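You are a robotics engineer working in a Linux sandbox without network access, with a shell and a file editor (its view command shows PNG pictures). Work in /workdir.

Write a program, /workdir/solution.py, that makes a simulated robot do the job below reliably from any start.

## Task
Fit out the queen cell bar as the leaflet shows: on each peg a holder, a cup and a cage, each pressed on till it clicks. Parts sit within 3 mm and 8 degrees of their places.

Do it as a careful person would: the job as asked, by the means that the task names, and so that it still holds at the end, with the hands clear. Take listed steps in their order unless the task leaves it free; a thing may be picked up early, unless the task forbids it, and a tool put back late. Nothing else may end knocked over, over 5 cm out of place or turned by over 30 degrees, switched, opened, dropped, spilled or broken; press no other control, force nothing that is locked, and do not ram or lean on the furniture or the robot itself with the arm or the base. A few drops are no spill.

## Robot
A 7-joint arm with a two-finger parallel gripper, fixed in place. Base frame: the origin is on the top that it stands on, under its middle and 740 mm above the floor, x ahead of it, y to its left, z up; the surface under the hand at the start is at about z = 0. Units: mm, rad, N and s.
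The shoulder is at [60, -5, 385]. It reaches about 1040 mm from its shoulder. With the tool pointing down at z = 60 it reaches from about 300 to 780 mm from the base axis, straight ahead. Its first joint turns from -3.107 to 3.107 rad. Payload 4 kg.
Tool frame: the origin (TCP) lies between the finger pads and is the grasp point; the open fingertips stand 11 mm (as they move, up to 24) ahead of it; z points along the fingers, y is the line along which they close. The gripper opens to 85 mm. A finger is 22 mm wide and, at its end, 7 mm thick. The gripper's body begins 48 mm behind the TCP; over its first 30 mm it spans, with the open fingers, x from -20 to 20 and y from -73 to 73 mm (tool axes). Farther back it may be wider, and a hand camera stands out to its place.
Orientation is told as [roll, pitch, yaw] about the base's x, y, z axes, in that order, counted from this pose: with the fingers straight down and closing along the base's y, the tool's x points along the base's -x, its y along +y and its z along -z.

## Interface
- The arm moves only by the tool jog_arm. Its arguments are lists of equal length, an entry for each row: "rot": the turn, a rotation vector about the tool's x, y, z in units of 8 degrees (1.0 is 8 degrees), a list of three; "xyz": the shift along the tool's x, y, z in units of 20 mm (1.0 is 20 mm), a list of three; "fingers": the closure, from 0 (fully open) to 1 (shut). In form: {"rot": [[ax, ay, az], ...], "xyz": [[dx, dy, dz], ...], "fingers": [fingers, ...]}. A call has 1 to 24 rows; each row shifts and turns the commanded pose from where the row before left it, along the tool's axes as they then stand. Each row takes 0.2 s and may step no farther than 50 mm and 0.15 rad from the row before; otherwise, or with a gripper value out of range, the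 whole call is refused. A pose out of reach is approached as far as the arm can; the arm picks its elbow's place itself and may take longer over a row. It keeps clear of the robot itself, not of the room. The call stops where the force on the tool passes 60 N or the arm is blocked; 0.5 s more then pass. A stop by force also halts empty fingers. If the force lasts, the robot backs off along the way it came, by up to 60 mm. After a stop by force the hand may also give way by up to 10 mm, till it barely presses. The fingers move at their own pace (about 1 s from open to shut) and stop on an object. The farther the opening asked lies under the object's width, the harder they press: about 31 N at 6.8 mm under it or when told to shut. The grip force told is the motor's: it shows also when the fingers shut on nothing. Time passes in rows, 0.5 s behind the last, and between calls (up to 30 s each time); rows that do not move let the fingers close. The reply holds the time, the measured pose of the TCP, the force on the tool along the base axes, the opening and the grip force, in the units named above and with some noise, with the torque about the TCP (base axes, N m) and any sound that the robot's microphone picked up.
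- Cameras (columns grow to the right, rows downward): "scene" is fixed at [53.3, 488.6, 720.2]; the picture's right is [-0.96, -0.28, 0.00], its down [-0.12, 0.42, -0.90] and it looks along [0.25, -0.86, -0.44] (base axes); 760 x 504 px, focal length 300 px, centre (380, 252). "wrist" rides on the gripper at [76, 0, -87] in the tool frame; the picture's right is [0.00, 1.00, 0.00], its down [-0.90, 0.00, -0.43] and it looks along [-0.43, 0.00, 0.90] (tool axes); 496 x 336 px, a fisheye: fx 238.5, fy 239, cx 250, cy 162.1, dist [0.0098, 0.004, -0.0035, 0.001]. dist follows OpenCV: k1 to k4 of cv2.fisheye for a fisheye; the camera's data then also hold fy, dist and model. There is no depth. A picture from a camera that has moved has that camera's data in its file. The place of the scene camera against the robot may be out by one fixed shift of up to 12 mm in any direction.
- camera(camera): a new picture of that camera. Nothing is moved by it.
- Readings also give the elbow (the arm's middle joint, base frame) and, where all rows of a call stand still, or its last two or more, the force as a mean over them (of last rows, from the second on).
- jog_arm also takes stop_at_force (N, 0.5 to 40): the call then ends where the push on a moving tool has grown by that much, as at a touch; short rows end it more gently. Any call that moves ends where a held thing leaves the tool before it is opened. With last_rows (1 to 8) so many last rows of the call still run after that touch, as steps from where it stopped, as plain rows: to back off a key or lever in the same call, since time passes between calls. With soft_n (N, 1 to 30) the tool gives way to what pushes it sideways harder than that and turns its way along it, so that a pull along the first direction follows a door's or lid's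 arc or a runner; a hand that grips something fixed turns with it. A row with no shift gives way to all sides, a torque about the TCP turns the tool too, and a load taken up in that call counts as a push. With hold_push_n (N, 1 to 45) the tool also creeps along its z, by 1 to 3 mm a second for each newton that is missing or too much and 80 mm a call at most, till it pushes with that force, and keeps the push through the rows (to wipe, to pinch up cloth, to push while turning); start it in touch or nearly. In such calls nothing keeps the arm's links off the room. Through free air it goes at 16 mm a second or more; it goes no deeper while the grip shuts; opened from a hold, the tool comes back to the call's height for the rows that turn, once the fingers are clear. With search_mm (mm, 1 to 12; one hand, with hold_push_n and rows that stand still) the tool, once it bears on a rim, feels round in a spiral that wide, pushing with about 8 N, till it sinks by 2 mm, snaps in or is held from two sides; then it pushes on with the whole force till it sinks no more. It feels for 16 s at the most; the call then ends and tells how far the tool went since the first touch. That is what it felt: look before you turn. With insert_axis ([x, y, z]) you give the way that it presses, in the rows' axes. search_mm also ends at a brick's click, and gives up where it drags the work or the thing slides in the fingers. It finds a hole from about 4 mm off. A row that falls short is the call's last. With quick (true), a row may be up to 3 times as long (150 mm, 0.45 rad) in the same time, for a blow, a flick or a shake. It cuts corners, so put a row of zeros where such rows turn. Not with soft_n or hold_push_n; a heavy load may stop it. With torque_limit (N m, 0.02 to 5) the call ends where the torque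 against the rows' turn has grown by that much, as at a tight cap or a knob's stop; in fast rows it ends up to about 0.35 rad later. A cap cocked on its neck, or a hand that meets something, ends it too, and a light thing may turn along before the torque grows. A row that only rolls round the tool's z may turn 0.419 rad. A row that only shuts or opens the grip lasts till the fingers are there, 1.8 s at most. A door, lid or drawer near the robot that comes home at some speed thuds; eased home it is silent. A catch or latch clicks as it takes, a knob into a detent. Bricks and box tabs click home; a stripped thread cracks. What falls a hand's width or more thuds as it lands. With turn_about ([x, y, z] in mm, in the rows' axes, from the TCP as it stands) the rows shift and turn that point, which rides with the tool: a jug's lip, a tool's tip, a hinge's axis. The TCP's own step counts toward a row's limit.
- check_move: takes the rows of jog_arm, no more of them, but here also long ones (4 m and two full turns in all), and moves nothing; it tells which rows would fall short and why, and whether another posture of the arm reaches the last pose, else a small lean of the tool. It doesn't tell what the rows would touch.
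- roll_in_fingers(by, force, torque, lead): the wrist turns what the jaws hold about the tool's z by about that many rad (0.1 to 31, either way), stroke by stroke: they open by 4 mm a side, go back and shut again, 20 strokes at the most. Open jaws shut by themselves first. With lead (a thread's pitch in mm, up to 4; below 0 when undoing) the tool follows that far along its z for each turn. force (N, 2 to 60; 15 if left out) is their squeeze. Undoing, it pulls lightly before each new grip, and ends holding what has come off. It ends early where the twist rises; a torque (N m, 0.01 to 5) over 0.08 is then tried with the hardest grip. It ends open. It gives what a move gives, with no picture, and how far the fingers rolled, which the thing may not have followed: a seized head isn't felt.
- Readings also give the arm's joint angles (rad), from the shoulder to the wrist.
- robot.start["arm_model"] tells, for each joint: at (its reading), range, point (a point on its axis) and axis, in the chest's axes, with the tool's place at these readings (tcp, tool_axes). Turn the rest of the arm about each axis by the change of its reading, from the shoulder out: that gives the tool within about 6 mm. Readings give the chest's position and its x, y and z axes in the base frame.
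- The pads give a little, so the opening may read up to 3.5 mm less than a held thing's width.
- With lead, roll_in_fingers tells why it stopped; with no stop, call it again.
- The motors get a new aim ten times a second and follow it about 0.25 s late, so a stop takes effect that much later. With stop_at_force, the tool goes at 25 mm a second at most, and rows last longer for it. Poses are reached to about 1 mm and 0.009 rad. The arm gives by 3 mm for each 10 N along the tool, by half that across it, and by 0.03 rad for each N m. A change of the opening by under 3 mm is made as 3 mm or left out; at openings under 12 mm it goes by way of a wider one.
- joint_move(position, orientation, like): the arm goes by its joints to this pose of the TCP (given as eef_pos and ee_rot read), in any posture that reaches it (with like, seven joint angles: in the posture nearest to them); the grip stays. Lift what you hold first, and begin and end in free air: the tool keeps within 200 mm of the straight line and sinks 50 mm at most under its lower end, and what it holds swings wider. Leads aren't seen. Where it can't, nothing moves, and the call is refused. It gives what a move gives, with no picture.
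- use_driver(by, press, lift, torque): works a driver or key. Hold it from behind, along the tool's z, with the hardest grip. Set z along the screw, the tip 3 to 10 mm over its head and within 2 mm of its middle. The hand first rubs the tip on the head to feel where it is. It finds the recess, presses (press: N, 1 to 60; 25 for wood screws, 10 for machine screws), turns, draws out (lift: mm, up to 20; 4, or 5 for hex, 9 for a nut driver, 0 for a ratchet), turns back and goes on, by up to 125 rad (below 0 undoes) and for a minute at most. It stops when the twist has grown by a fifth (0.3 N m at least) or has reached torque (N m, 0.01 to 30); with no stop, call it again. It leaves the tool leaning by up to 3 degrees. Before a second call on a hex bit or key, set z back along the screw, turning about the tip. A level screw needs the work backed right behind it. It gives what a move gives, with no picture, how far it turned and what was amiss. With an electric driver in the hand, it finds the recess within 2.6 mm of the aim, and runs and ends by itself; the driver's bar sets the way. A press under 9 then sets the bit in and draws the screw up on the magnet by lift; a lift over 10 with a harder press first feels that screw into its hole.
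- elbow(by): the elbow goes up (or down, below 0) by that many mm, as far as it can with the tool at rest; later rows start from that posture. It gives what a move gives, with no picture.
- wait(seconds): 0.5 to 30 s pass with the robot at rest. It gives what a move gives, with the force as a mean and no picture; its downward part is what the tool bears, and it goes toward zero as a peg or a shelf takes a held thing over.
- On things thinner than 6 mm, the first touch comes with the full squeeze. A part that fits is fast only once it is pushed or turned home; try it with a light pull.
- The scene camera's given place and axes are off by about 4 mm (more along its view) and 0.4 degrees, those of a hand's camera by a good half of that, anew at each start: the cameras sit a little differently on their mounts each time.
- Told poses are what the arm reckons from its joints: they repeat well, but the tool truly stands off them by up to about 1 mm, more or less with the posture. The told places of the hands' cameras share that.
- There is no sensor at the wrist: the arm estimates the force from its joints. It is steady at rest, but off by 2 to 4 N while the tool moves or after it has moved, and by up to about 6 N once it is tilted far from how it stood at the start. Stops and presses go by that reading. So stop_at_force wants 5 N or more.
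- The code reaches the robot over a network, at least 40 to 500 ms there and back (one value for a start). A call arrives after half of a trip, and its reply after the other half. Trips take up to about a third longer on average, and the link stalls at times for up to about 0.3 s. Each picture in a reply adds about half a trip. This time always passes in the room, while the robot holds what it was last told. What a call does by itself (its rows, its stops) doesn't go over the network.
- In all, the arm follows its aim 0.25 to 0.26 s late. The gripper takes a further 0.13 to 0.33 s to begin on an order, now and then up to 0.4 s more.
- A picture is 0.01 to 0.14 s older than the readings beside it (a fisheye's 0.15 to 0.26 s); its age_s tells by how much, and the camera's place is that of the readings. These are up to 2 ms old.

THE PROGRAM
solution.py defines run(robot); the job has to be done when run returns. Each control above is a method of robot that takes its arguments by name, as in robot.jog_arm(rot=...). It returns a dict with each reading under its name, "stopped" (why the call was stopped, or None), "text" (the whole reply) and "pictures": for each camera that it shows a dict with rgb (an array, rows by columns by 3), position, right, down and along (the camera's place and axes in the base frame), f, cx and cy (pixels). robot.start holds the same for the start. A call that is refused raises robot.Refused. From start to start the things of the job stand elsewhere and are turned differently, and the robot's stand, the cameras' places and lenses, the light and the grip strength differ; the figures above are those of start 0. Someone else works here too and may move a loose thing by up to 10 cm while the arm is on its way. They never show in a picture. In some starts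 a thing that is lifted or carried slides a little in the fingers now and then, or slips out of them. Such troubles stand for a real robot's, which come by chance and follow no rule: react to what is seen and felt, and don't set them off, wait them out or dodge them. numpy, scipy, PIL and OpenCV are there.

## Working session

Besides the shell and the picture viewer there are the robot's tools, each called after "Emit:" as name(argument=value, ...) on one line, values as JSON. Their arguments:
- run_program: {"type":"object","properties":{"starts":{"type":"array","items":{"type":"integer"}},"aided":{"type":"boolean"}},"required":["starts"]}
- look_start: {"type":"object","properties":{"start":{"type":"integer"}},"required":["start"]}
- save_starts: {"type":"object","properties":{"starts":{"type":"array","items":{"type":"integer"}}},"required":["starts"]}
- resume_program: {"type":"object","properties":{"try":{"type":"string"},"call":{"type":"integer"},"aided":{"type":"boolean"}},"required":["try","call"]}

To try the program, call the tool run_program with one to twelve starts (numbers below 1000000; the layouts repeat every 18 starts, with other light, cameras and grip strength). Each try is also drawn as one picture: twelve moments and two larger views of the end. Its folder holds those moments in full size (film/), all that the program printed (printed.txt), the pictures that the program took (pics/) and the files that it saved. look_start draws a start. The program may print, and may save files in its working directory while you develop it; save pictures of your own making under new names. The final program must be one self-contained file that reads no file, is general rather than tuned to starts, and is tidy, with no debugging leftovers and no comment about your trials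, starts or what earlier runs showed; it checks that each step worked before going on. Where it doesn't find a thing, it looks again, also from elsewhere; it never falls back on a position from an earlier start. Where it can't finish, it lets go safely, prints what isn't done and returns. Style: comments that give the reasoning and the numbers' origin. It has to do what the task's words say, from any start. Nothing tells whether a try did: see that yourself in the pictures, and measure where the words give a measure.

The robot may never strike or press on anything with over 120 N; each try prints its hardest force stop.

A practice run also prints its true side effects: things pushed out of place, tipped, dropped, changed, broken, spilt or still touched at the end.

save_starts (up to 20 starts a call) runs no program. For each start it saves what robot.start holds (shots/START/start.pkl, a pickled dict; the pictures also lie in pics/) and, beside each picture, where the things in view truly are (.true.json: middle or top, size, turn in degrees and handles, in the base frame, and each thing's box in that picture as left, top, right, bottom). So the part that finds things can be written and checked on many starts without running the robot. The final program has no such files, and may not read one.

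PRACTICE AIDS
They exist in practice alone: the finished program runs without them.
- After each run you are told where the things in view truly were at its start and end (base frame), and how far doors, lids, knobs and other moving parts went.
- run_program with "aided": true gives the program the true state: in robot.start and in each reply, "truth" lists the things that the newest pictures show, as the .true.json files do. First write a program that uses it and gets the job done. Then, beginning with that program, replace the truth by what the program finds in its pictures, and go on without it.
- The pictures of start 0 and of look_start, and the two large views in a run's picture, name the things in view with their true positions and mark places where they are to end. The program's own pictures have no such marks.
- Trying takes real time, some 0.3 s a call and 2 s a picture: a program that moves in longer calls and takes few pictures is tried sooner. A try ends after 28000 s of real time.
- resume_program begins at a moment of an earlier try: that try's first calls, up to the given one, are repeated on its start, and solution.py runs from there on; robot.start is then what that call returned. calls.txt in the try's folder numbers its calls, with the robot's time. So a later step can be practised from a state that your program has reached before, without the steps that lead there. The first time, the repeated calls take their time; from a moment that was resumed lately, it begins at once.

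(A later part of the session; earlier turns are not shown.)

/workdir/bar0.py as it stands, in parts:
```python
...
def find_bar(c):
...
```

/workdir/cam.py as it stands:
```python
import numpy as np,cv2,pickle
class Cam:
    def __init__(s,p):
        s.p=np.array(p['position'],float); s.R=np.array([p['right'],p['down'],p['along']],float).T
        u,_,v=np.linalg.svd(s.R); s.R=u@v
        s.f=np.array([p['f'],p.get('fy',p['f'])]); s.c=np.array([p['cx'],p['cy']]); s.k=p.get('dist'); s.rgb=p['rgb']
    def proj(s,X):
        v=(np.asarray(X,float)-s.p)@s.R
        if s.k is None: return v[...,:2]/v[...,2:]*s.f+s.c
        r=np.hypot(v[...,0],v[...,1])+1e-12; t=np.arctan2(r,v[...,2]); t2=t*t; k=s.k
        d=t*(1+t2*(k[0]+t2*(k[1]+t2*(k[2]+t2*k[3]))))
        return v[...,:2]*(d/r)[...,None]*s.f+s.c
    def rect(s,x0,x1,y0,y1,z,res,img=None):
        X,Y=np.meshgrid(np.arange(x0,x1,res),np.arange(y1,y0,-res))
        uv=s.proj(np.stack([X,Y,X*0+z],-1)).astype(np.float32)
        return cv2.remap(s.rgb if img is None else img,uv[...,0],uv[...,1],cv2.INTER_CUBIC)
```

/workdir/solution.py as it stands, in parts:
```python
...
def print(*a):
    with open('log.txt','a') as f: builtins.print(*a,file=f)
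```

Emit:
run_program(starts=[9,10,11,12,13,14,15,16,17], aided=true)

```text
start 9: the program ran to its end; ended at 46 s after 26 calls; force stops 0; side effects: none; picture: runs/007_start9/film.png
truly, at the start (base frame, mm): cell cup middle [657.0, 78.0, 9.0], turned 127.0 degrees; roller cage middle [524.0, 66.0, 36.0], turned -77.0 degrees; cup holder middle [695.0, -38.0, 10.0], turned -64.0 degrees; cell cup middle [380.0, 219.0, 9.0], turned -146.0 degrees; roller cage middle [317.0, 169.0, 36.0], turned -113.0 degrees; cup holder middle [490.0, 269.0, 10.0], turned 5.0 degrees; cell cup middle [664.0, 181.0, 9.0], turned 82.0 degrees; roller cage middle [408.0, 33.0, 36.0], turned 157.0 degrees; cup holder middle [841.0, 164.0, 10.0], turned 17.0 degrees; cell cup middle [362.0, 5.0, 9.0], turned -165.0 degrees; roller cage middle [466.0, 189.0, 36.0], turned 97.0 degrees
truly, at the end (base frame, mm): cup holder middle [838.0, 107.0, 10.0], turned 87.0 degrees; cell cup middle [657.0, 78.0, 9.0], turned 127.0 degrees; roller cage middle [524.0, 66.0, 36.0], turned -77.0 degrees; cup holder middle [695.0, -38.0, 10.0], turned -64.0 degrees; cell cup middle [380.0, 219.0, 9.0], turned -146.0 degrees; roller cage middle [317.0, 169.0, 36.0], turned -113.0 degrees; cup holder middle [490.0, 269.0, 10.0], turned 5.0 degrees; cell cup middle [664.0, 181.0, 9.0], turned 82.0 degrees; roller cage middle [408.0, 33.0, 36.0], turned 157.0 degrees; cup holder middle [841.0, 164.0, 10.0], turned 17.0 degrees; cell cup middle [362.0, 5.0, 9.0], turned -165.0 degrees; roller cage middle [466.0, 189.0, 36.0], turned 97.0 degrees; cell bar leaflet middle [452.0, -192.0, 133.0], turned 174.0 degrees; grafting tool middle [99.0, -160.0, 4.0], turned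 -156.0 degrees

start 10: the program ran to its end; ended at 42 s after 26 calls; force stops 0; side effects: none; picture: runs/007_start10/film.png
truly, at the start (base frame, mm): cup holder middle [661.0, -17.0, 10.0], turned 138.0 degrees; cell cup middle [330.0, 24.0, 9.0], turned -122.0 degrees; roller cage middle [346.0, -153.0, 36.0], turned -54.0 degrees; cup holder middle [729.0, 9.0, 10.0], turned -148.0 degrees; cell cup middle [530.0, 111.0, 9.0], turned -38.0 degrees; roller cage middle [426.0, -116.0, 36.0], turned 58.0 degrees; cup holder middle [672.0, 69.0, 10.0], turned 17.0 degrees; cell cup middle [413.0, -26.0, 9.0], turned -56.0 degrees; roller cage middle [596.0, -62.0, 36.0], turned -17.0 degrees; cup holder middle [770.0, -86.0, 10.0], turned -179.0 degrees; cell cup middle [444.0, 188.0, 9.0], turned -150.0 degrees; roller cage middle [496.0, -40.0, 36.0], turned -79.0 degrees
truly, at the end (base frame, mm): cup holder middle [661.0, -17.0, 10.0], turned 138.0 degrees; cell cup middle [330.0, 24.0, 9.0], turned -122.0 degrees; roller cage middle [346.0, -153.0, 36.0], turned -54.0 degrees; cup holder middle [729.0, 9.0, 10.0], turned -148.0 degrees; cell cup middle [530.0, 111.0, 9.0], turned -38.0 degrees; roller cage middle [426.0, -116.0, 36.0], turned 58.0 degrees; cup holder middle [672.0, 69.0, 10.0], turned 17.0 degrees; cell cup middle [413.0, -26.0, 9.0], turned -56.0 degrees; roller cage middle [596.0, -62.0, 36.0], turned -17.0 degrees; cup holder middle [770.0, -86.0, 10.0], turned -179.0 degrees; cell cup middle [444.0, 188.0, 9.0], turned -150.0 degrees; roller cage middle [496.0, -40.0, 36.0], turned -79.0 degrees; cell bar leaflet middle [579.0, -304.0, 133.0], turned 176.0 degrees; grafting tool middle [99.0, -260.0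, 4.0], turned -156.0 degrees

start 11: the program ran to its end; ended at 52 s after 26 calls; force stops 0; side effects: none; picture: runs/007_start11/film.png
truly, at the start (base frame, mm): cup holder middle [584.0, -38.0, 10.0], turned 100.0 degrees; cell cup middle [571.0, -96.0, 9.0], turned -145.0 degrees; roller cage middle [410.0, -44.0, 36.0], turned -92.0 degrees; cup holder middle [516.0, -121.0, 10.0], turned 103.0 degrees; cell cup middle [334.0, 75.0, 9.0], turned 157.0 degrees; roller cage middle [503.0, 88.0, 36.0], turned 50.0 degrees; cup holder middle [452.0, -125.0, 10.0], turned 160.0 degrees; cell cup middle [268.0, -2.0, 9.0], turned -145.0 degrees; roller cage middle [377.0, 79.0, 36.0], turned -4.0 degrees; cup holder middle [444.0, 107.0, 10.0], turned -91.0 degrees; cell cup middle [665.0, -101.0, 9.0], turned -9.0 degrees; roller cage middle [358.0, -39.0, 36.0], turned -34.0 degrees; cell bar leaflet middle [423.0, -272.0, 133.0], turned -180.0 degrees; grafting tool middle [49.0, -260.0, 4.0], turned -156.0 degrees
truly, at the end (base frame, mm): cup holder middle [584.0, -38.0, 10.0], turned 100.0 degrees; cell cup middle [571.0, -96.0, 9.0], turned -145.0 degrees; roller cage middle [410.0, -44.0, 36.0], turned -92.0 degrees; cup holder middle [516.0, -121.0, 10.0], turned 103.0 degrees; cell cup middle [334.0, 75.0, 9.0], turned 157.0 degrees; roller cage middle [503.0, 88.0, 36.0], turned 50.0 degrees; cup holder middle [452.0, -125.0, 10.0], turned 160.0 degrees; cell cup middle [268.0, -2.0, 9.0], turned -145.0 degrees; roller cage middle [377.0, 79.0, 36.0], turned -4.0 degrees; cup holder middle [444.0, 107.0, 10.0], turned -91.0 degrees; cell cup middle [665.0, -101.0, 9.0], turned -9.0 degrees; roller cage middle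 [358.0, -39.0, 36.0], turned -34.0 degrees; cell bar leaflet middle [423.0, -272.0, 133.0], turned -180.0 degrees; grafting tool middle [49.0, -260.0, 4.0], turned -156.0 degrees

start 12: the program ran to its end; ended at 50 s after 26 calls; force stops 0; side effects: none; picture: runs/007_start12/film.png
truly, at the start (base frame, mm): cup holder middle [394.0, 517.0, 10.0], turned -118.0 degrees; cell cup middle [547.0, 277.0, 9.0], turned -145.0 degrees; roller cage middle [361.0, 184.0, 36.0], turned 112.0 degrees; cup holder middle [426.0, 276.0, 10.0], turned 74.0 degrees; cell cup middle [577.0, 325.0, 9.0], turned -48.0 degrees; roller cage middle [407.0, 210.0, 36.0], turned 174.0 degrees; cup holder middle [642.0, 407.0, 10.0], turned 150.0 degrees; cell cup middle [265.0, 115.0, 9.0], turned 38.0 degrees; roller cage middle [390.0, 134.0, 36.0], turned 149.0 degrees; cup holder middle [326.0, 569.0, 10.0], turned -107.0 degrees; cell cup middle [199.0, 69.0, 9.0], turned 38.0 degrees; roller cage middle [235.0, 204.0, 36.0], turned -127.0 degrees
truly, at the end (base frame, mm): cup holder middle [394.0, 517.0, 10.0], turned -118.0 degrees; cell cup middle [547.0, 277.0, 9.0], turned -145.0 degrees; roller cage middle [361.0, 184.0, 36.0], turned 112.0 degrees; cup holder middle [426.0, 276.0, 10.0], turned 74.0 degrees; cell cup middle [577.0, 325.0, 9.0], turned -48.0 degrees; roller cage middle [407.0, 210.0, 36.0], turned 174.0 degrees; cup holder middle [642.0, 407.0, 10.0], turned 150.0 degrees; cell cup middle [265.0, 115.0, 9.0], turned 38.0 degrees; roller cage middle [390.0, 134.0, 36.0], turned 149.0 degrees; cup holder middle [326.0, 569.0, 10.0], turned -107.0 degrees; cell cup middle [199.0, 69.0, 9.0], turned 38.0 degrees; roller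 cage middle [235.0, 204.0, 36.0], turned -127.0 degrees; cell bar leaflet middle [567.0, 76.0, 133.0], turned -140.0 degrees

start 13: the program ran to its end; ended at 54 s after 26 calls; force stops 0; side effects: none; picture: runs/007_start13/film.png
truly, at the start (base frame, mm): cup holder middle [510.0, 2.0, 10.0], turned -173.0 degrees; cell cup middle [640.0, 163.0, 9.0], turned -8.0 degrees; roller cage middle [175.0, -38.0, 36.0], turned 0.0 degrees; cup holder middle [555.0, 227.0, 10.0], turned -89.0 degrees; cell cup middle [506.0, 175.0, 9.0], turned -22.0 degrees; roller cage middle [462.0, 16.0, 36.0], turned -94.0 degrees; cup holder middle [566.0, -4.0, 10.0], turned 80.0 degrees; cell cup middle [214.0, 252.0, 9.0], turned 136.0 degrees; roller cage middle [524.0, 56.0, 36.0], turned 123.0 degrees; cup holder middle [716.0, 52.0, 10.0], turned -3.0 degrees; cell cup middle [215.0, 104.0, 9.0], turned -128.0 degrees; roller cage middle [224.0, 49.0, 36.0], turned -32.0 degrees; cell bar leaflet middle [450.0, -196.0, 133.0], turned -174.0 degrees; bee candy tin middle [870.0, -200.0, 30.0], turned 168.0 degrees
truly, at the end (base frame, mm): cup holder middle [510.0, 2.0, 10.0], turned -173.0 degrees; cell cup middle [640.0, 163.0, 9.0], turned -8.0 degrees; roller cage middle [175.0, -38.0, 36.0], turned 0.0 degrees; cup holder middle [555.0, 227.0, 10.0], turned -89.0 degrees; cell cup middle [506.0, 175.0, 9.0], turned -22.0 degrees; roller cage middle [462.0, 16.0, 36.0], turned -94.0 degrees; cup holder middle [566.0, -4.0, 10.0], turned 80.0 degrees; cell cup middle [214.0, 252.0, 9.0], turned 136.0 degrees; roller cage middle [524.0, 56.0, 36.0], turned 123.0 degrees; cup holder middle [716.0, 52.0, 10.0], turned -3.0 degrees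; cell cup middle [215.0, 104.0, 9.0], turned -128.0 degrees; roller cage middle [224.0, 49.0, 36.0], turned -32.0 degrees; cell bar leaflet middle [450.0, -196.0, 133.0], turned -174.0 degrees; grafting tool middle [49.0, -160.0, 4.0], turned -156.0 degrees

start 14: the program ran to its end; ended at 51 s after 26 calls; force stops 0; side effects: none; picture: runs/007_start14/film.png
truly, at the start (base frame, mm): cup holder middle [427.0, -33.0, 10.0], turned 84.0 degrees; cell cup middle [790.0, 87.0, 9.0], turned 55.0 degrees; roller cage middle [360.0, 312.0, 36.0], turned -172.0 degrees; cup holder middle [580.0, 337.0, 10.0], turned -165.0 degrees; cell cup middle [455.0, 266.0, 9.0], turned 128.0 degrees; roller cage middle [313.0, -84.0, 36.0], turned -69.0 degrees; cup holder middle [723.0, 92.0, 10.0], turned -23.0 degrees; cell cup middle [320.0, -1.0, 9.0], turned -131.0 degrees; roller cage middle [471.0, 189.0, 36.0], turned -110.0 degrees; cup holder middle [791.0, 198.0, 10.0], turned -86.0 degrees; cell cup middle [291.0, 180.0, 9.0], turned 174.0 degrees; roller cage middle [417.0, 52.0, 36.0], turned 161.0 degrees
truly, at the end (base frame, mm): cup holder middle [427.0, -33.0, 10.0], turned 84.0 degrees; cell cup middle [790.0, 87.0, 9.0], turned 55.0 degrees; roller cage middle [360.0, 312.0, 36.0], turned -172.0 degrees; cup holder middle [580.0, 337.0, 10.0], turned -165.0 degrees; cell cup middle [455.0, 266.0, 9.0], turned 128.0 degrees; roller cage middle [313.0, -84.0, 36.0], turned -69.0 degrees; cup holder middle [723.0, 92.0, 10.0], turned -23.0 degrees; cell cup middle [320.0, -1.0, 9.0], turned -131.0 degrees; roller cage middle [471.0, 189.0, 36.0], turned -110.0 degrees; cup holder middle [791.0, 198.0, 10.0], turned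 -86.0 degrees; cell cup middle [291.0, 180.0, 9.0], turned 174.0 degrees; roller cage middle [417.0, 52.0, 36.0], turned 161.0 degrees; cell bar leaflet middle [618.0, -208.0, 133.0], turned 169.0 degrees; grafting tool middle [99.0, -160.0, 4.0], turned -156.0 degrees

start 15: the program ran to its end; ended at 40 s after 26 calls; force stops 0; side effects: none; picture: runs/007_start15/film.png
truly, at the start (base frame, mm): cup holder middle [557.0, 481.0, 10.0], turned -71.0 degrees; cell cup middle [252.0, 257.0, 9.0], turned 136.0 degrees; roller cage middle [363.0, 176.0, 36.0], turned -165.0 degrees; cup holder middle [629.0, 424.0, 10.0], turned 117.0 degrees; cell cup middle [275.0, 281.0, 9.0], turned 41.0 degrees; roller cage middle [170.0, 86.0, 36.0], turned 165.0 degrees; cup holder middle [540.0, 335.0, 10.0], turned -127.0 degrees; cell cup middle [464.0, 399.0, 9.0], turned 35.0 degrees; roller cage middle [295.0, 79.0, 36.0], turned -84.0 degrees; cup holder middle [442.0, 216.0, 10.0], turned -130.0 degrees; cell cup middle [587.0, 284.0, 9.0], turned 129.0 degrees; roller cage middle [444.0, 141.0, 36.0], turned -59.0 degrees; cell bar leaflet middle [640.0, 99.0, 133.0], turned -143.0 degrees
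truly, at the end (base frame, mm): cup holder middle [557.0, 481.0, 10.0], turned -71.0 degrees; cell cup middle [252.0, 257.0, 9.0], turned 136.0 degrees; roller cage middle [363.0, 176.0, 36.0], turned -165.0 degrees; cup holder middle [629.0, 424.0, 10.0], turned 117.0 degrees; cell cup middle [275.0, 281.0, 9.0], turned 41.0 degrees; roller cage middle [170.0, 86.0, 36.0], turned 165.0 degrees; cup holder middle [540.0, 335.0, 10.0], turned -127.0 degrees; cell cup middle [464.0, 399.0, 9.0], turned 35.0 degrees; roller cage middle [295.0, 79.0, 36.0], turned -84.0 degrees; cup holder middle [442.0, 216.0, 10.0], turned -130.0 degrees; cell cup middle [587.0, 284.0, 9.0], turned 129.0 degrees; roller cage middle [444.0, 141.0, 36.0], turned -59.0 degrees; cell bar leaflet middle [640.0, 99.0, 133.0], turned -143.0 degrees; grafting tool middle [290.0, -220.0, 4.0], turned -111.0 degrees

start 16: the program ran to its end; ended at 50 s after 26 calls; force stops 0; side effects: none; picture: runs/007_start16/film.png
truly, at the start (base frame, mm): cup holder middle [671.0, 94.0, 10.0], turned -39.0 degrees; cell cup middle [683.0, 243.0, 9.0], turned 86.0 degrees; roller cage middle [310.0, -26.0, 36.0], turned -139.0 degrees; cup holder middle [787.0, -39.0, 10.0], turned -41.0 degrees; cell cup middle [346.0, 137.0, 9.0], turned -119.0 degrees; roller cage middle [373.0, -52.0, 36.0], turned 112.0 degrees; cup holder middle [671.0, 40.0, 10.0], turned -77.0 degrees; cell cup middle [443.0, 20.0, 9.0], turned -45.0 degrees; roller cage middle [445.0, 209.0, 36.0], turned 33.0 degrees; cup holder middle [521.0, 146.0, 10.0], turned 132.0 degrees; cell cup middle [553.0, -1.0, 9.0], turned -30.0 degrees; roller cage middle [260.0, 53.0, 36.0], turned 147.0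 degrees
truly, at the end (base frame, mm): cup holder middle [671.0, 94.0, 10.0], turned -39.0 degrees; cell cup middle [683.0, 243.0, 9.0], turned 86.0 degrees; roller cage middle [310.0, -26.0, 36.0], turned -139.0 degrees; cup holder middle [787.0, -39.0, 10.0], turned -41.0 degrees; cell cup middle [346.0, 137.0, 9.0], turned -119.0 degrees; roller cage middle [373.0, -52.0, 36.0], turned 112.0 degrees; cup holder middle [671.0, 40.0, 10.0], turned -77.0 degrees; cell cup middle [443.0, 20.0, 9.0], turned -45.0 degrees; roller cage middle [445.0, 209.0, 36.0], turned 33.0 degrees; cup holder middle [521.0, 146.0, 10.0], turned 132.0 degrees; cell cup middle [553.0, -1.0, 9.0], turned -30.0 degrees; roller cage middle [260.0, 53.0, 36.0], turned 147.0 degrees; cell bar leaflet middle [453.0, -209.0, 133.0], turned -174.0 degrees; grafting tool middle [49.0, -210.0, 4.0], turned -156.0 degrees

start 17: the program ran to its end; ended at 50 s after 26 calls; force stops 0; side effects: none; picture: runs/007_start17/film.png
truly, at the start (base frame, mm): cup holder middle [543.0, 271.0, 10.0], turned -170.0 degrees; cell cup middle [433.0, 175.0, 9.0], turned 137.0 degrees; roller cage middle [523.0, 193.0, 36.0], turned 114.0 degrees; cup holder middle [606.0, -25.0, 10.0], turned 28.0 degrees; cell cup middle [268.0, 92.0, 9.0], turned -40.0 degrees; roller cage middle [339.0, 202.0, 36.0], turned -28.0 degrees; cup holder middle [678.0, 31.0, 10.0], turned -80.0 degrees; cell cup middle [389.0, -56.0, 9.0], turned 8.0 degrees; roller cage middle [387.0, 187.0, 36.0], turned -97.0 degrees; cup holder middle [690.0, 93.0, 10.0], turned -64.0 degrees; cell cup middle [460.0, 235.0, 9.0], turned -2.0 degrees; roller cage middle [375.0, 60.0, 36.0], turned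 120.0 degrees; cell bar leaflet middle [535.0, -213.0, 133.0], turned -174.0 degrees
truly, at the end (base frame, mm): cup holder middle [543.0, 271.0, 10.0], turned -170.0 degrees; cell cup middle [433.0, 175.0, 9.0], turned 137.0 degrees; roller cage middle [523.0, 193.0, 36.0], turned 114.0 degrees; cup holder middle [606.0, -25.0, 10.0], turned 28.0 degrees; cell cup middle [268.0, 92.0, 9.0], turned -40.0 degrees; roller cage middle [339.0, 202.0, 36.0], turned -28.0 degrees; cup holder middle [678.0, 31.0, 10.0], turned -80.0 degrees; cell cup middle [389.0, -56.0, 9.0], turned 8.0 degrees; roller cage middle [387.0, 187.0, 36.0], turned -97.0 degrees; cup holder middle [690.0, 93.0, 10.0], turned -64.0 degrees; cell cup middle [460.0, 235.0, 9.0], turned -2.0 degrees; roller cage middle [375.0, 60.0, 36.0], turned 120.0 degrees; cell bar leaflet middle [535.0, -213.0, 133.0], turned -174.0 degrees; grafting tool middle [99.0, -160.0, 4.0], turned -156.0 degrees
```

View /workdir/tmp/m.png

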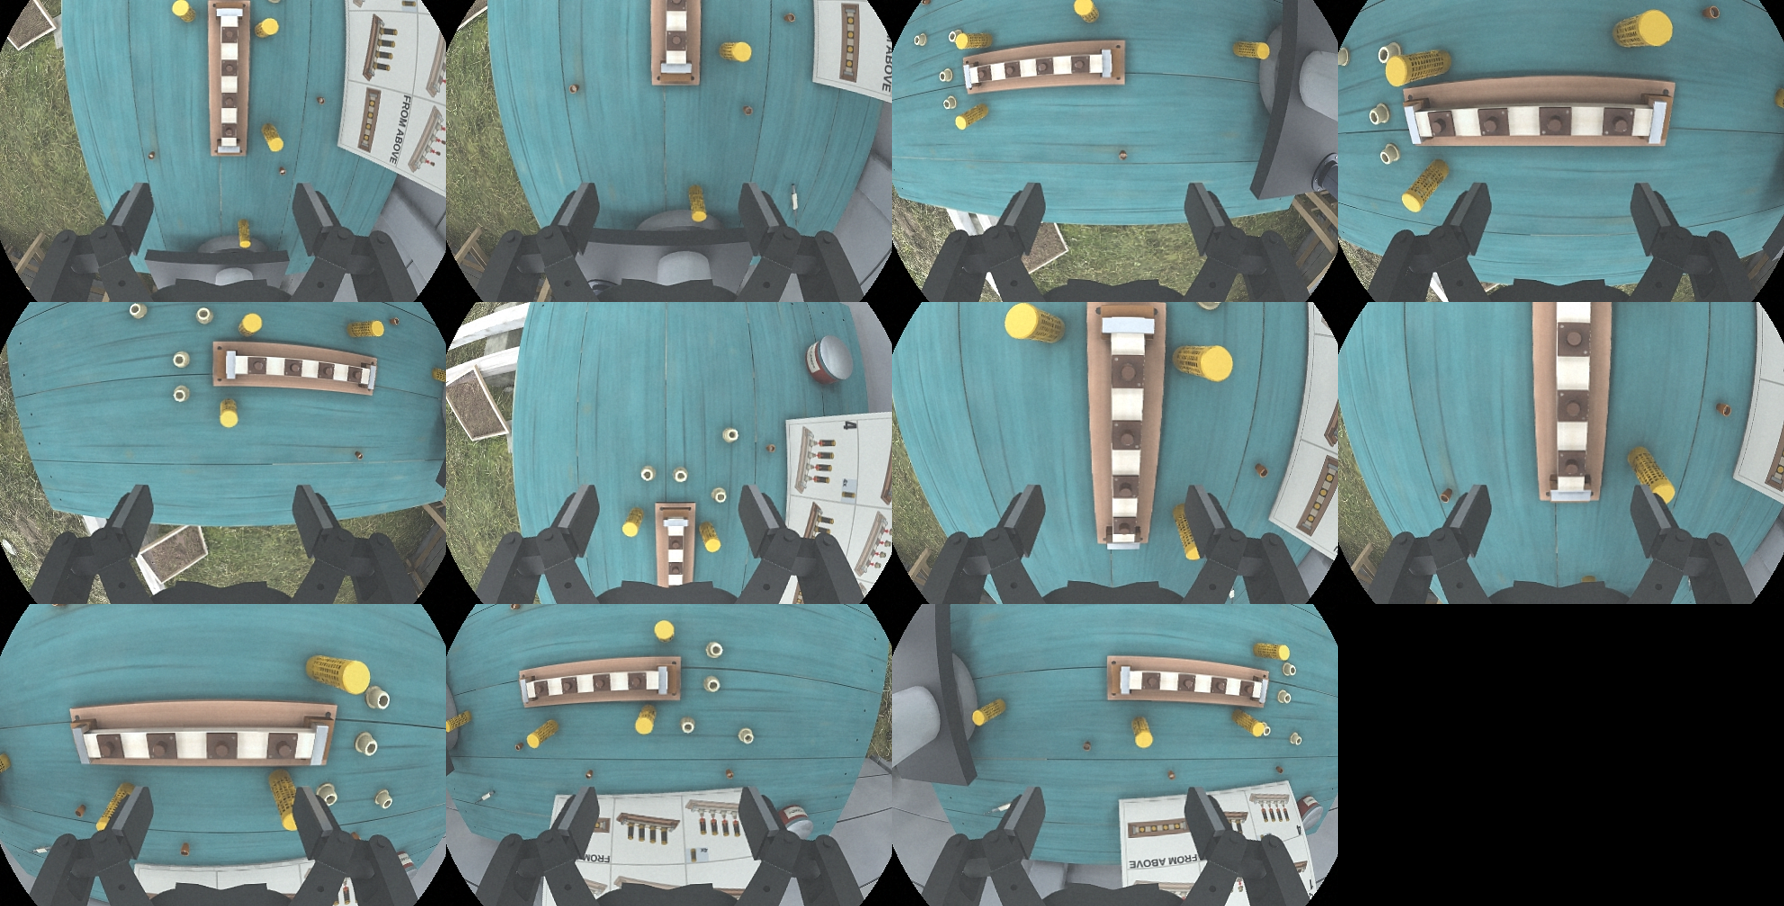

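```bash
cd /workdir; cat > data.py <<'E'
import pickle,glob,numpy as np
def survey(s): return pickle.load(open(f'/workdir/runs/00{6 if s<9 else 7}_start{s}/pics.pkl','rb'))
def truth(P):
    T={}
    for p in P:
        for t in p['truth']: T[(t['name'],tuple(t['centre']))]=t
    return list(T.values())
E
python - <<'E'
from bar0 import *
from data import *
ims=[]
for s in range(18):
    P=survey(s); x,y,a,_,_=find_bar(Cam(P[7])); print(s,x,y,a,end=' | ')
    a=np.radians(a);u=np.array([np.cos(a),np.sin(a),0]);n=np.array([-u[1],u[0],0])
    S,T=np.meshgrid(np.arange(5,50,.33),np.arange(-22,22,.33))
    X=np.array([x,y,36])+S[...,None]*u+T[...,None]*n
    row=[]
    for i in (7,9):
        c=Cam(P[i]);uv=c.proj(X).astype(np.float32); row.append(cv2.remap(c.rgb,uv[...,0],uv[...,1],cv2.INTER_CUBIC))
    ims.append(np.hstack(row))
cv2.imwrite('tmp/m.png',np.vstack([np.hstack(ims[i:i+6]) for i in range(0,18,6)])[...,::-1])
E
```

```text
0 500.0 67.5 0 | 1 497.5 17.5 0 | 2 450.0 -35.0 0 | 3 310.0 402.5 48 | 4 502.5 15.0 0 | 5 502.5 112.5 0 | 6 452.5 65.0 0 | 7 500.0 15.0 0 | 8 502.5 12.5 0 | 9 497.5 112.5 0 | 10 497.5 15.0 0 | 11 450.0 15.0 0 | 12 382.5 330.0 48 | 13 450.0 112.5 0 | 14 500.0 117.5 0 | 15 377.5 260.0 42 | 16 452.5 65.0 0 | 17 502.5 112.5 0 | 
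```

View /workdir/tmp/m.png

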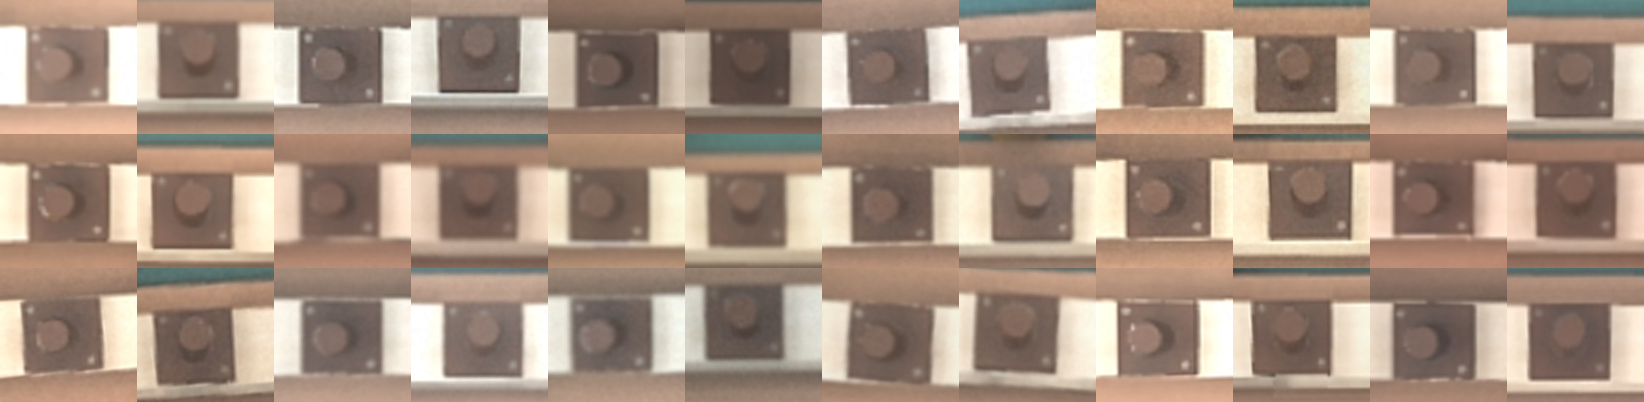

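```bash
cd /workdir; python - <<'E'
from bar0 import *
from data import *
np.set_printoptions(precision=2,suppress=True,linewidth=200)
for s in range(18):
    P=survey(s); c=Cam(P[7]); x,y,a,_,_=find_bar(c)
    a=np.radians(a);u=np.array([np.cos(a),np.sin(a),0])
    def col(X,c=c):
        uv=np.round(c.proj(X)).astype(int); return np.median(c.rgb[uv[1]-3:uv[1]+4,uv[0]-3:uv[0]+4].reshape(-1,3),0)
    w=col([x,y,34]); b=col(np.array([x,y,36])+27*u)
    f=c.rgb[322:335,200:300].reshape(-1,3).mean(0); t=np.median(c.rgb[20:180,100:200].reshape(-1,3),0)
    print(s,'white',w,w[[0,2]]/w[1],'palm',f.round(),f[[0,2]]/f[1],'teal',t,(t/f*f[1])[[0,2]]/t[1],'peg',(b/f*f[1])[[0,2]]/b[1])
E
```

```text
0 white [255. 255. 255.] [1. 1.] palm [81. 82. 80.] [0.98 0.98] teal [131. 186. 185.] [0.72 1.02] peg [1.24 0.91]
1 white [252. 248. 237.] [1.02 0.96] palm [75. 79. 80.] [0.95 1.02] teal [110. 163. 169.] [0.71 1.02] peg [1.23 0.92]
2 white [215. 199. 181.] [1.08 0.91] palm [63. 63. 62.] [0.99 0.98] teal [ 92. 125. 124.] [0.74 1.01] peg [1.24 0.93]
3 white [255. 251. 241.] [1.02 0.96] palm [67. 69. 70.] [0.97 1.01] teal [109. 155. 162.] [0.73 1.03] peg [1.25 0.9 ]
4 white [254. 255. 238.] [1.   0.93] palm [78. 79. 76.] [0.99 0.96] teal [123. 169. 161.] [0.74 0.99] peg [1.27 0.88]
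5 white [255. 255. 237.] [1.   0.93] palm [75. 76. 76.] [0.98 0.99] teal [115. 162. 163.] [0.73 1.02] peg [1.25 0.9 ]
6 white [255. 252. 224.] [1.01 0.89] palm [76. 76. 73.] [1.01 0.96] teal [117. 157. 149.] [0.74 0.98] peg [1.25 0.9 ]
7 white [252. 224. 201.] [1.12 0.9 ] palm [71. 69. 67.] [1.03 0.98] teal [108. 143. 141.] [0.73 1.01] peg [1.24 0.91]
8 white [249. 237. 210.] [1.05 0.89] palm [68. 70. 68.] [0.97 0.98] teal [108. 151. 144.] [0.74 0.97] peg [1.26 0.9 ]
9 white [249. 239. 216.] [1.04 0.9 ] palm [67. 70. 69.] [0.96 0.99] teal [101. 142. 139.] [0.74 0.99] peg [1.32 0.89]
10 white [255. 249. 218.] [1.02 0.88] palm [75. 78. 76.] [0.96 0.98] teal [115. 158. 152.] [0.76 0.99] peg [1.32 0.88]
11 white [254. 220. 199.] [1.15 0.9 ] palm [72. 68. 65.] [1.07 0.96] teal [114. 146. 141.] [0.73 1.  ] peg [1.22 0.93]
12 white [255. 248. 220.] [1.03 0.89] palm [78. 79. 79.] [0.98 0.99] teal [114. 154. 150.] [0.76 0.98] peg [1.26 0.91]
13 white [255. 249. 237.] [1.02 0.95] palm [75. 79. 81.] [0.94 1.02] teal [108. 155. 161.] [0.74 1.02] peg [1.23 0.91]
14 white [242. 241. 228.] [1.   0.95] palm [66. 71. 72.] [0.93 1.01] teal [102. 153. 158.] [0.72 1.02] peg [1.22 0.91]
15 white [241. 231. 212.] [1.04 0.92] palm [66. 67. 66.] [0.98 0.98] teal [103. 146. 146.] [0.72 1.02] peg [1.24 0.9 ]
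16 white [255. 255. 248.] [1.   0.97] palm [84. 86. 85.] [0.97 0.98] teal [122. 169. 166.] [0.74 1.  ] peg [1.25 0.92]
17 white [236. 218. 200.] [1.08 0.92] palm [64. 65. 66.] [0.98 1.02] teal [101. 137. 136.] [0.75 0.98] peg [1.22 0.93]
```

```bash
cd /workdir
python - <<'E'
from bar0 import *
from data import *
np.set_printoptions(precision=2,suppress=True,linewidth=200)
S={}
plot=np.full((700,700,3),255,np.uint8)
for s in range(18):
    P=survey(s); T=truth(P)
    for i in range(1,12):
        c=Cam(P[i]); f=c.rgb[322:335,200:300].reshape(-1,3).mean(0); im=cv2.GaussianBlur((c.rgb+1)/f,(0,0),.7)
        def add(n,X):
            uv=np.round(c.proj(X)).astype(int)
            if 60<uv[0]<436 and 3<uv[1]<190:
                r,g,b=im[uv[1],uv[0]]; S.setdefault(n,[]).append((np.log(r/g),np.log(g/b),g))
        for t in T:
            if t['name'] in('cup holder','cell cup','roller cage'):
                for z in (.2,.5,.95): add(t['name'],[*t['centre'][:2],t['size'][2]*z])
                add('teal',[t['centre'][0]+30,t['centre'][1]+30,0])
        if s==0: pass
    c=Cam(P[7]);x,y,a,_,_=find_bar(c);a=np.radians(a);f=c.rgb[322:335,200:300].reshape(-1,3).mean(0); im=cv2.GaussianBlur((c.rgb+1)/f,(0,0),.7)
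    for k in range(-60,100,10):
        for t in (-27,27): add('board',[x+k*np.cos(a)-t*np.sin(a),y+k*np.sin(a)+t*np.cos(a),10])
        add('lath',[x+k*np.cos(a),y+k*np.sin(a),36])
for (n,v),col in zip(S.items(),[(255,0,0),(0,160,0),(0,0,255),(200,0,200),(0,0,0),(0,200,200)]):
    v=np.array(v); print(n,col,np.percentile(v,[5,50,95],axis=0).T.round(2).tolist())
    for a,b,g in v: cv2.circle(plot,(int(350+a*600),int(600-b*600)),1,col,-1)
cv2.line(plot,(350,0),(350,700),0);cv2.line(plot,(0,600),(700,600),0)
# robot plate overlay
ims=[]
for s,i in((1,11),(1,3)):
    c=Cam(survey(s)[i]); im=c.rgb.copy()
    for z in (75,100):
        Q=np.array([[-100,-100,z],[130,-100,z],[130,300,z],[-100,300,z]],float)
        for k in range(3): cv2.polylines(im,[c.proj(np.linspace(Q[k],Q[k+1],30)).astype(np.int32)],False,(255,0,0))
    t=np.linspace(-1.5,1.5,30); cv2.polylines(im,[c.proj(np.c_[130*np.cos(t),130*np.sin(t),t*0]).astype(np.int32)],False,(0,255,0))
    ims.append(im)
cv2.imwrite('tmp/m.png',np.hstack([plot[:672],np.vstack(ims)])[...,::-1])
E
```

```text
cell cup (255, 0, 0) [[0.01, 0.16, 0.27], [0.07, 0.13, 0.24], [1.13, 1.63, 2.25]]
teal (0, 160, 0) [[-0.34, -0.3, 0.22], [-0.03, 0.0, 0.16], [1.55, 2.0, 2.38]]
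roller cage (0, 0, 255) [[-2.33, 0.19, 0.24], [0.42, 0.6, 0.74], [1.43, 1.93, 3.22]]
cup holder (200, 0, 200) [[-0.02, 0.06, 0.1], [0.08, 0.17, 0.22], [1.39, 2.03, 2.95]]
board (0, 0, 0) [[0.21, 0.25, 0.28], [0.13, 0.16, 0.19], [1.78, 2.09, 2.37]]
lath (0, 200, 200) [[-1.93, 0.18, 0.26], [-0.58, 0.09, 0.12], [0.82, 1.57, 3.46]]
```

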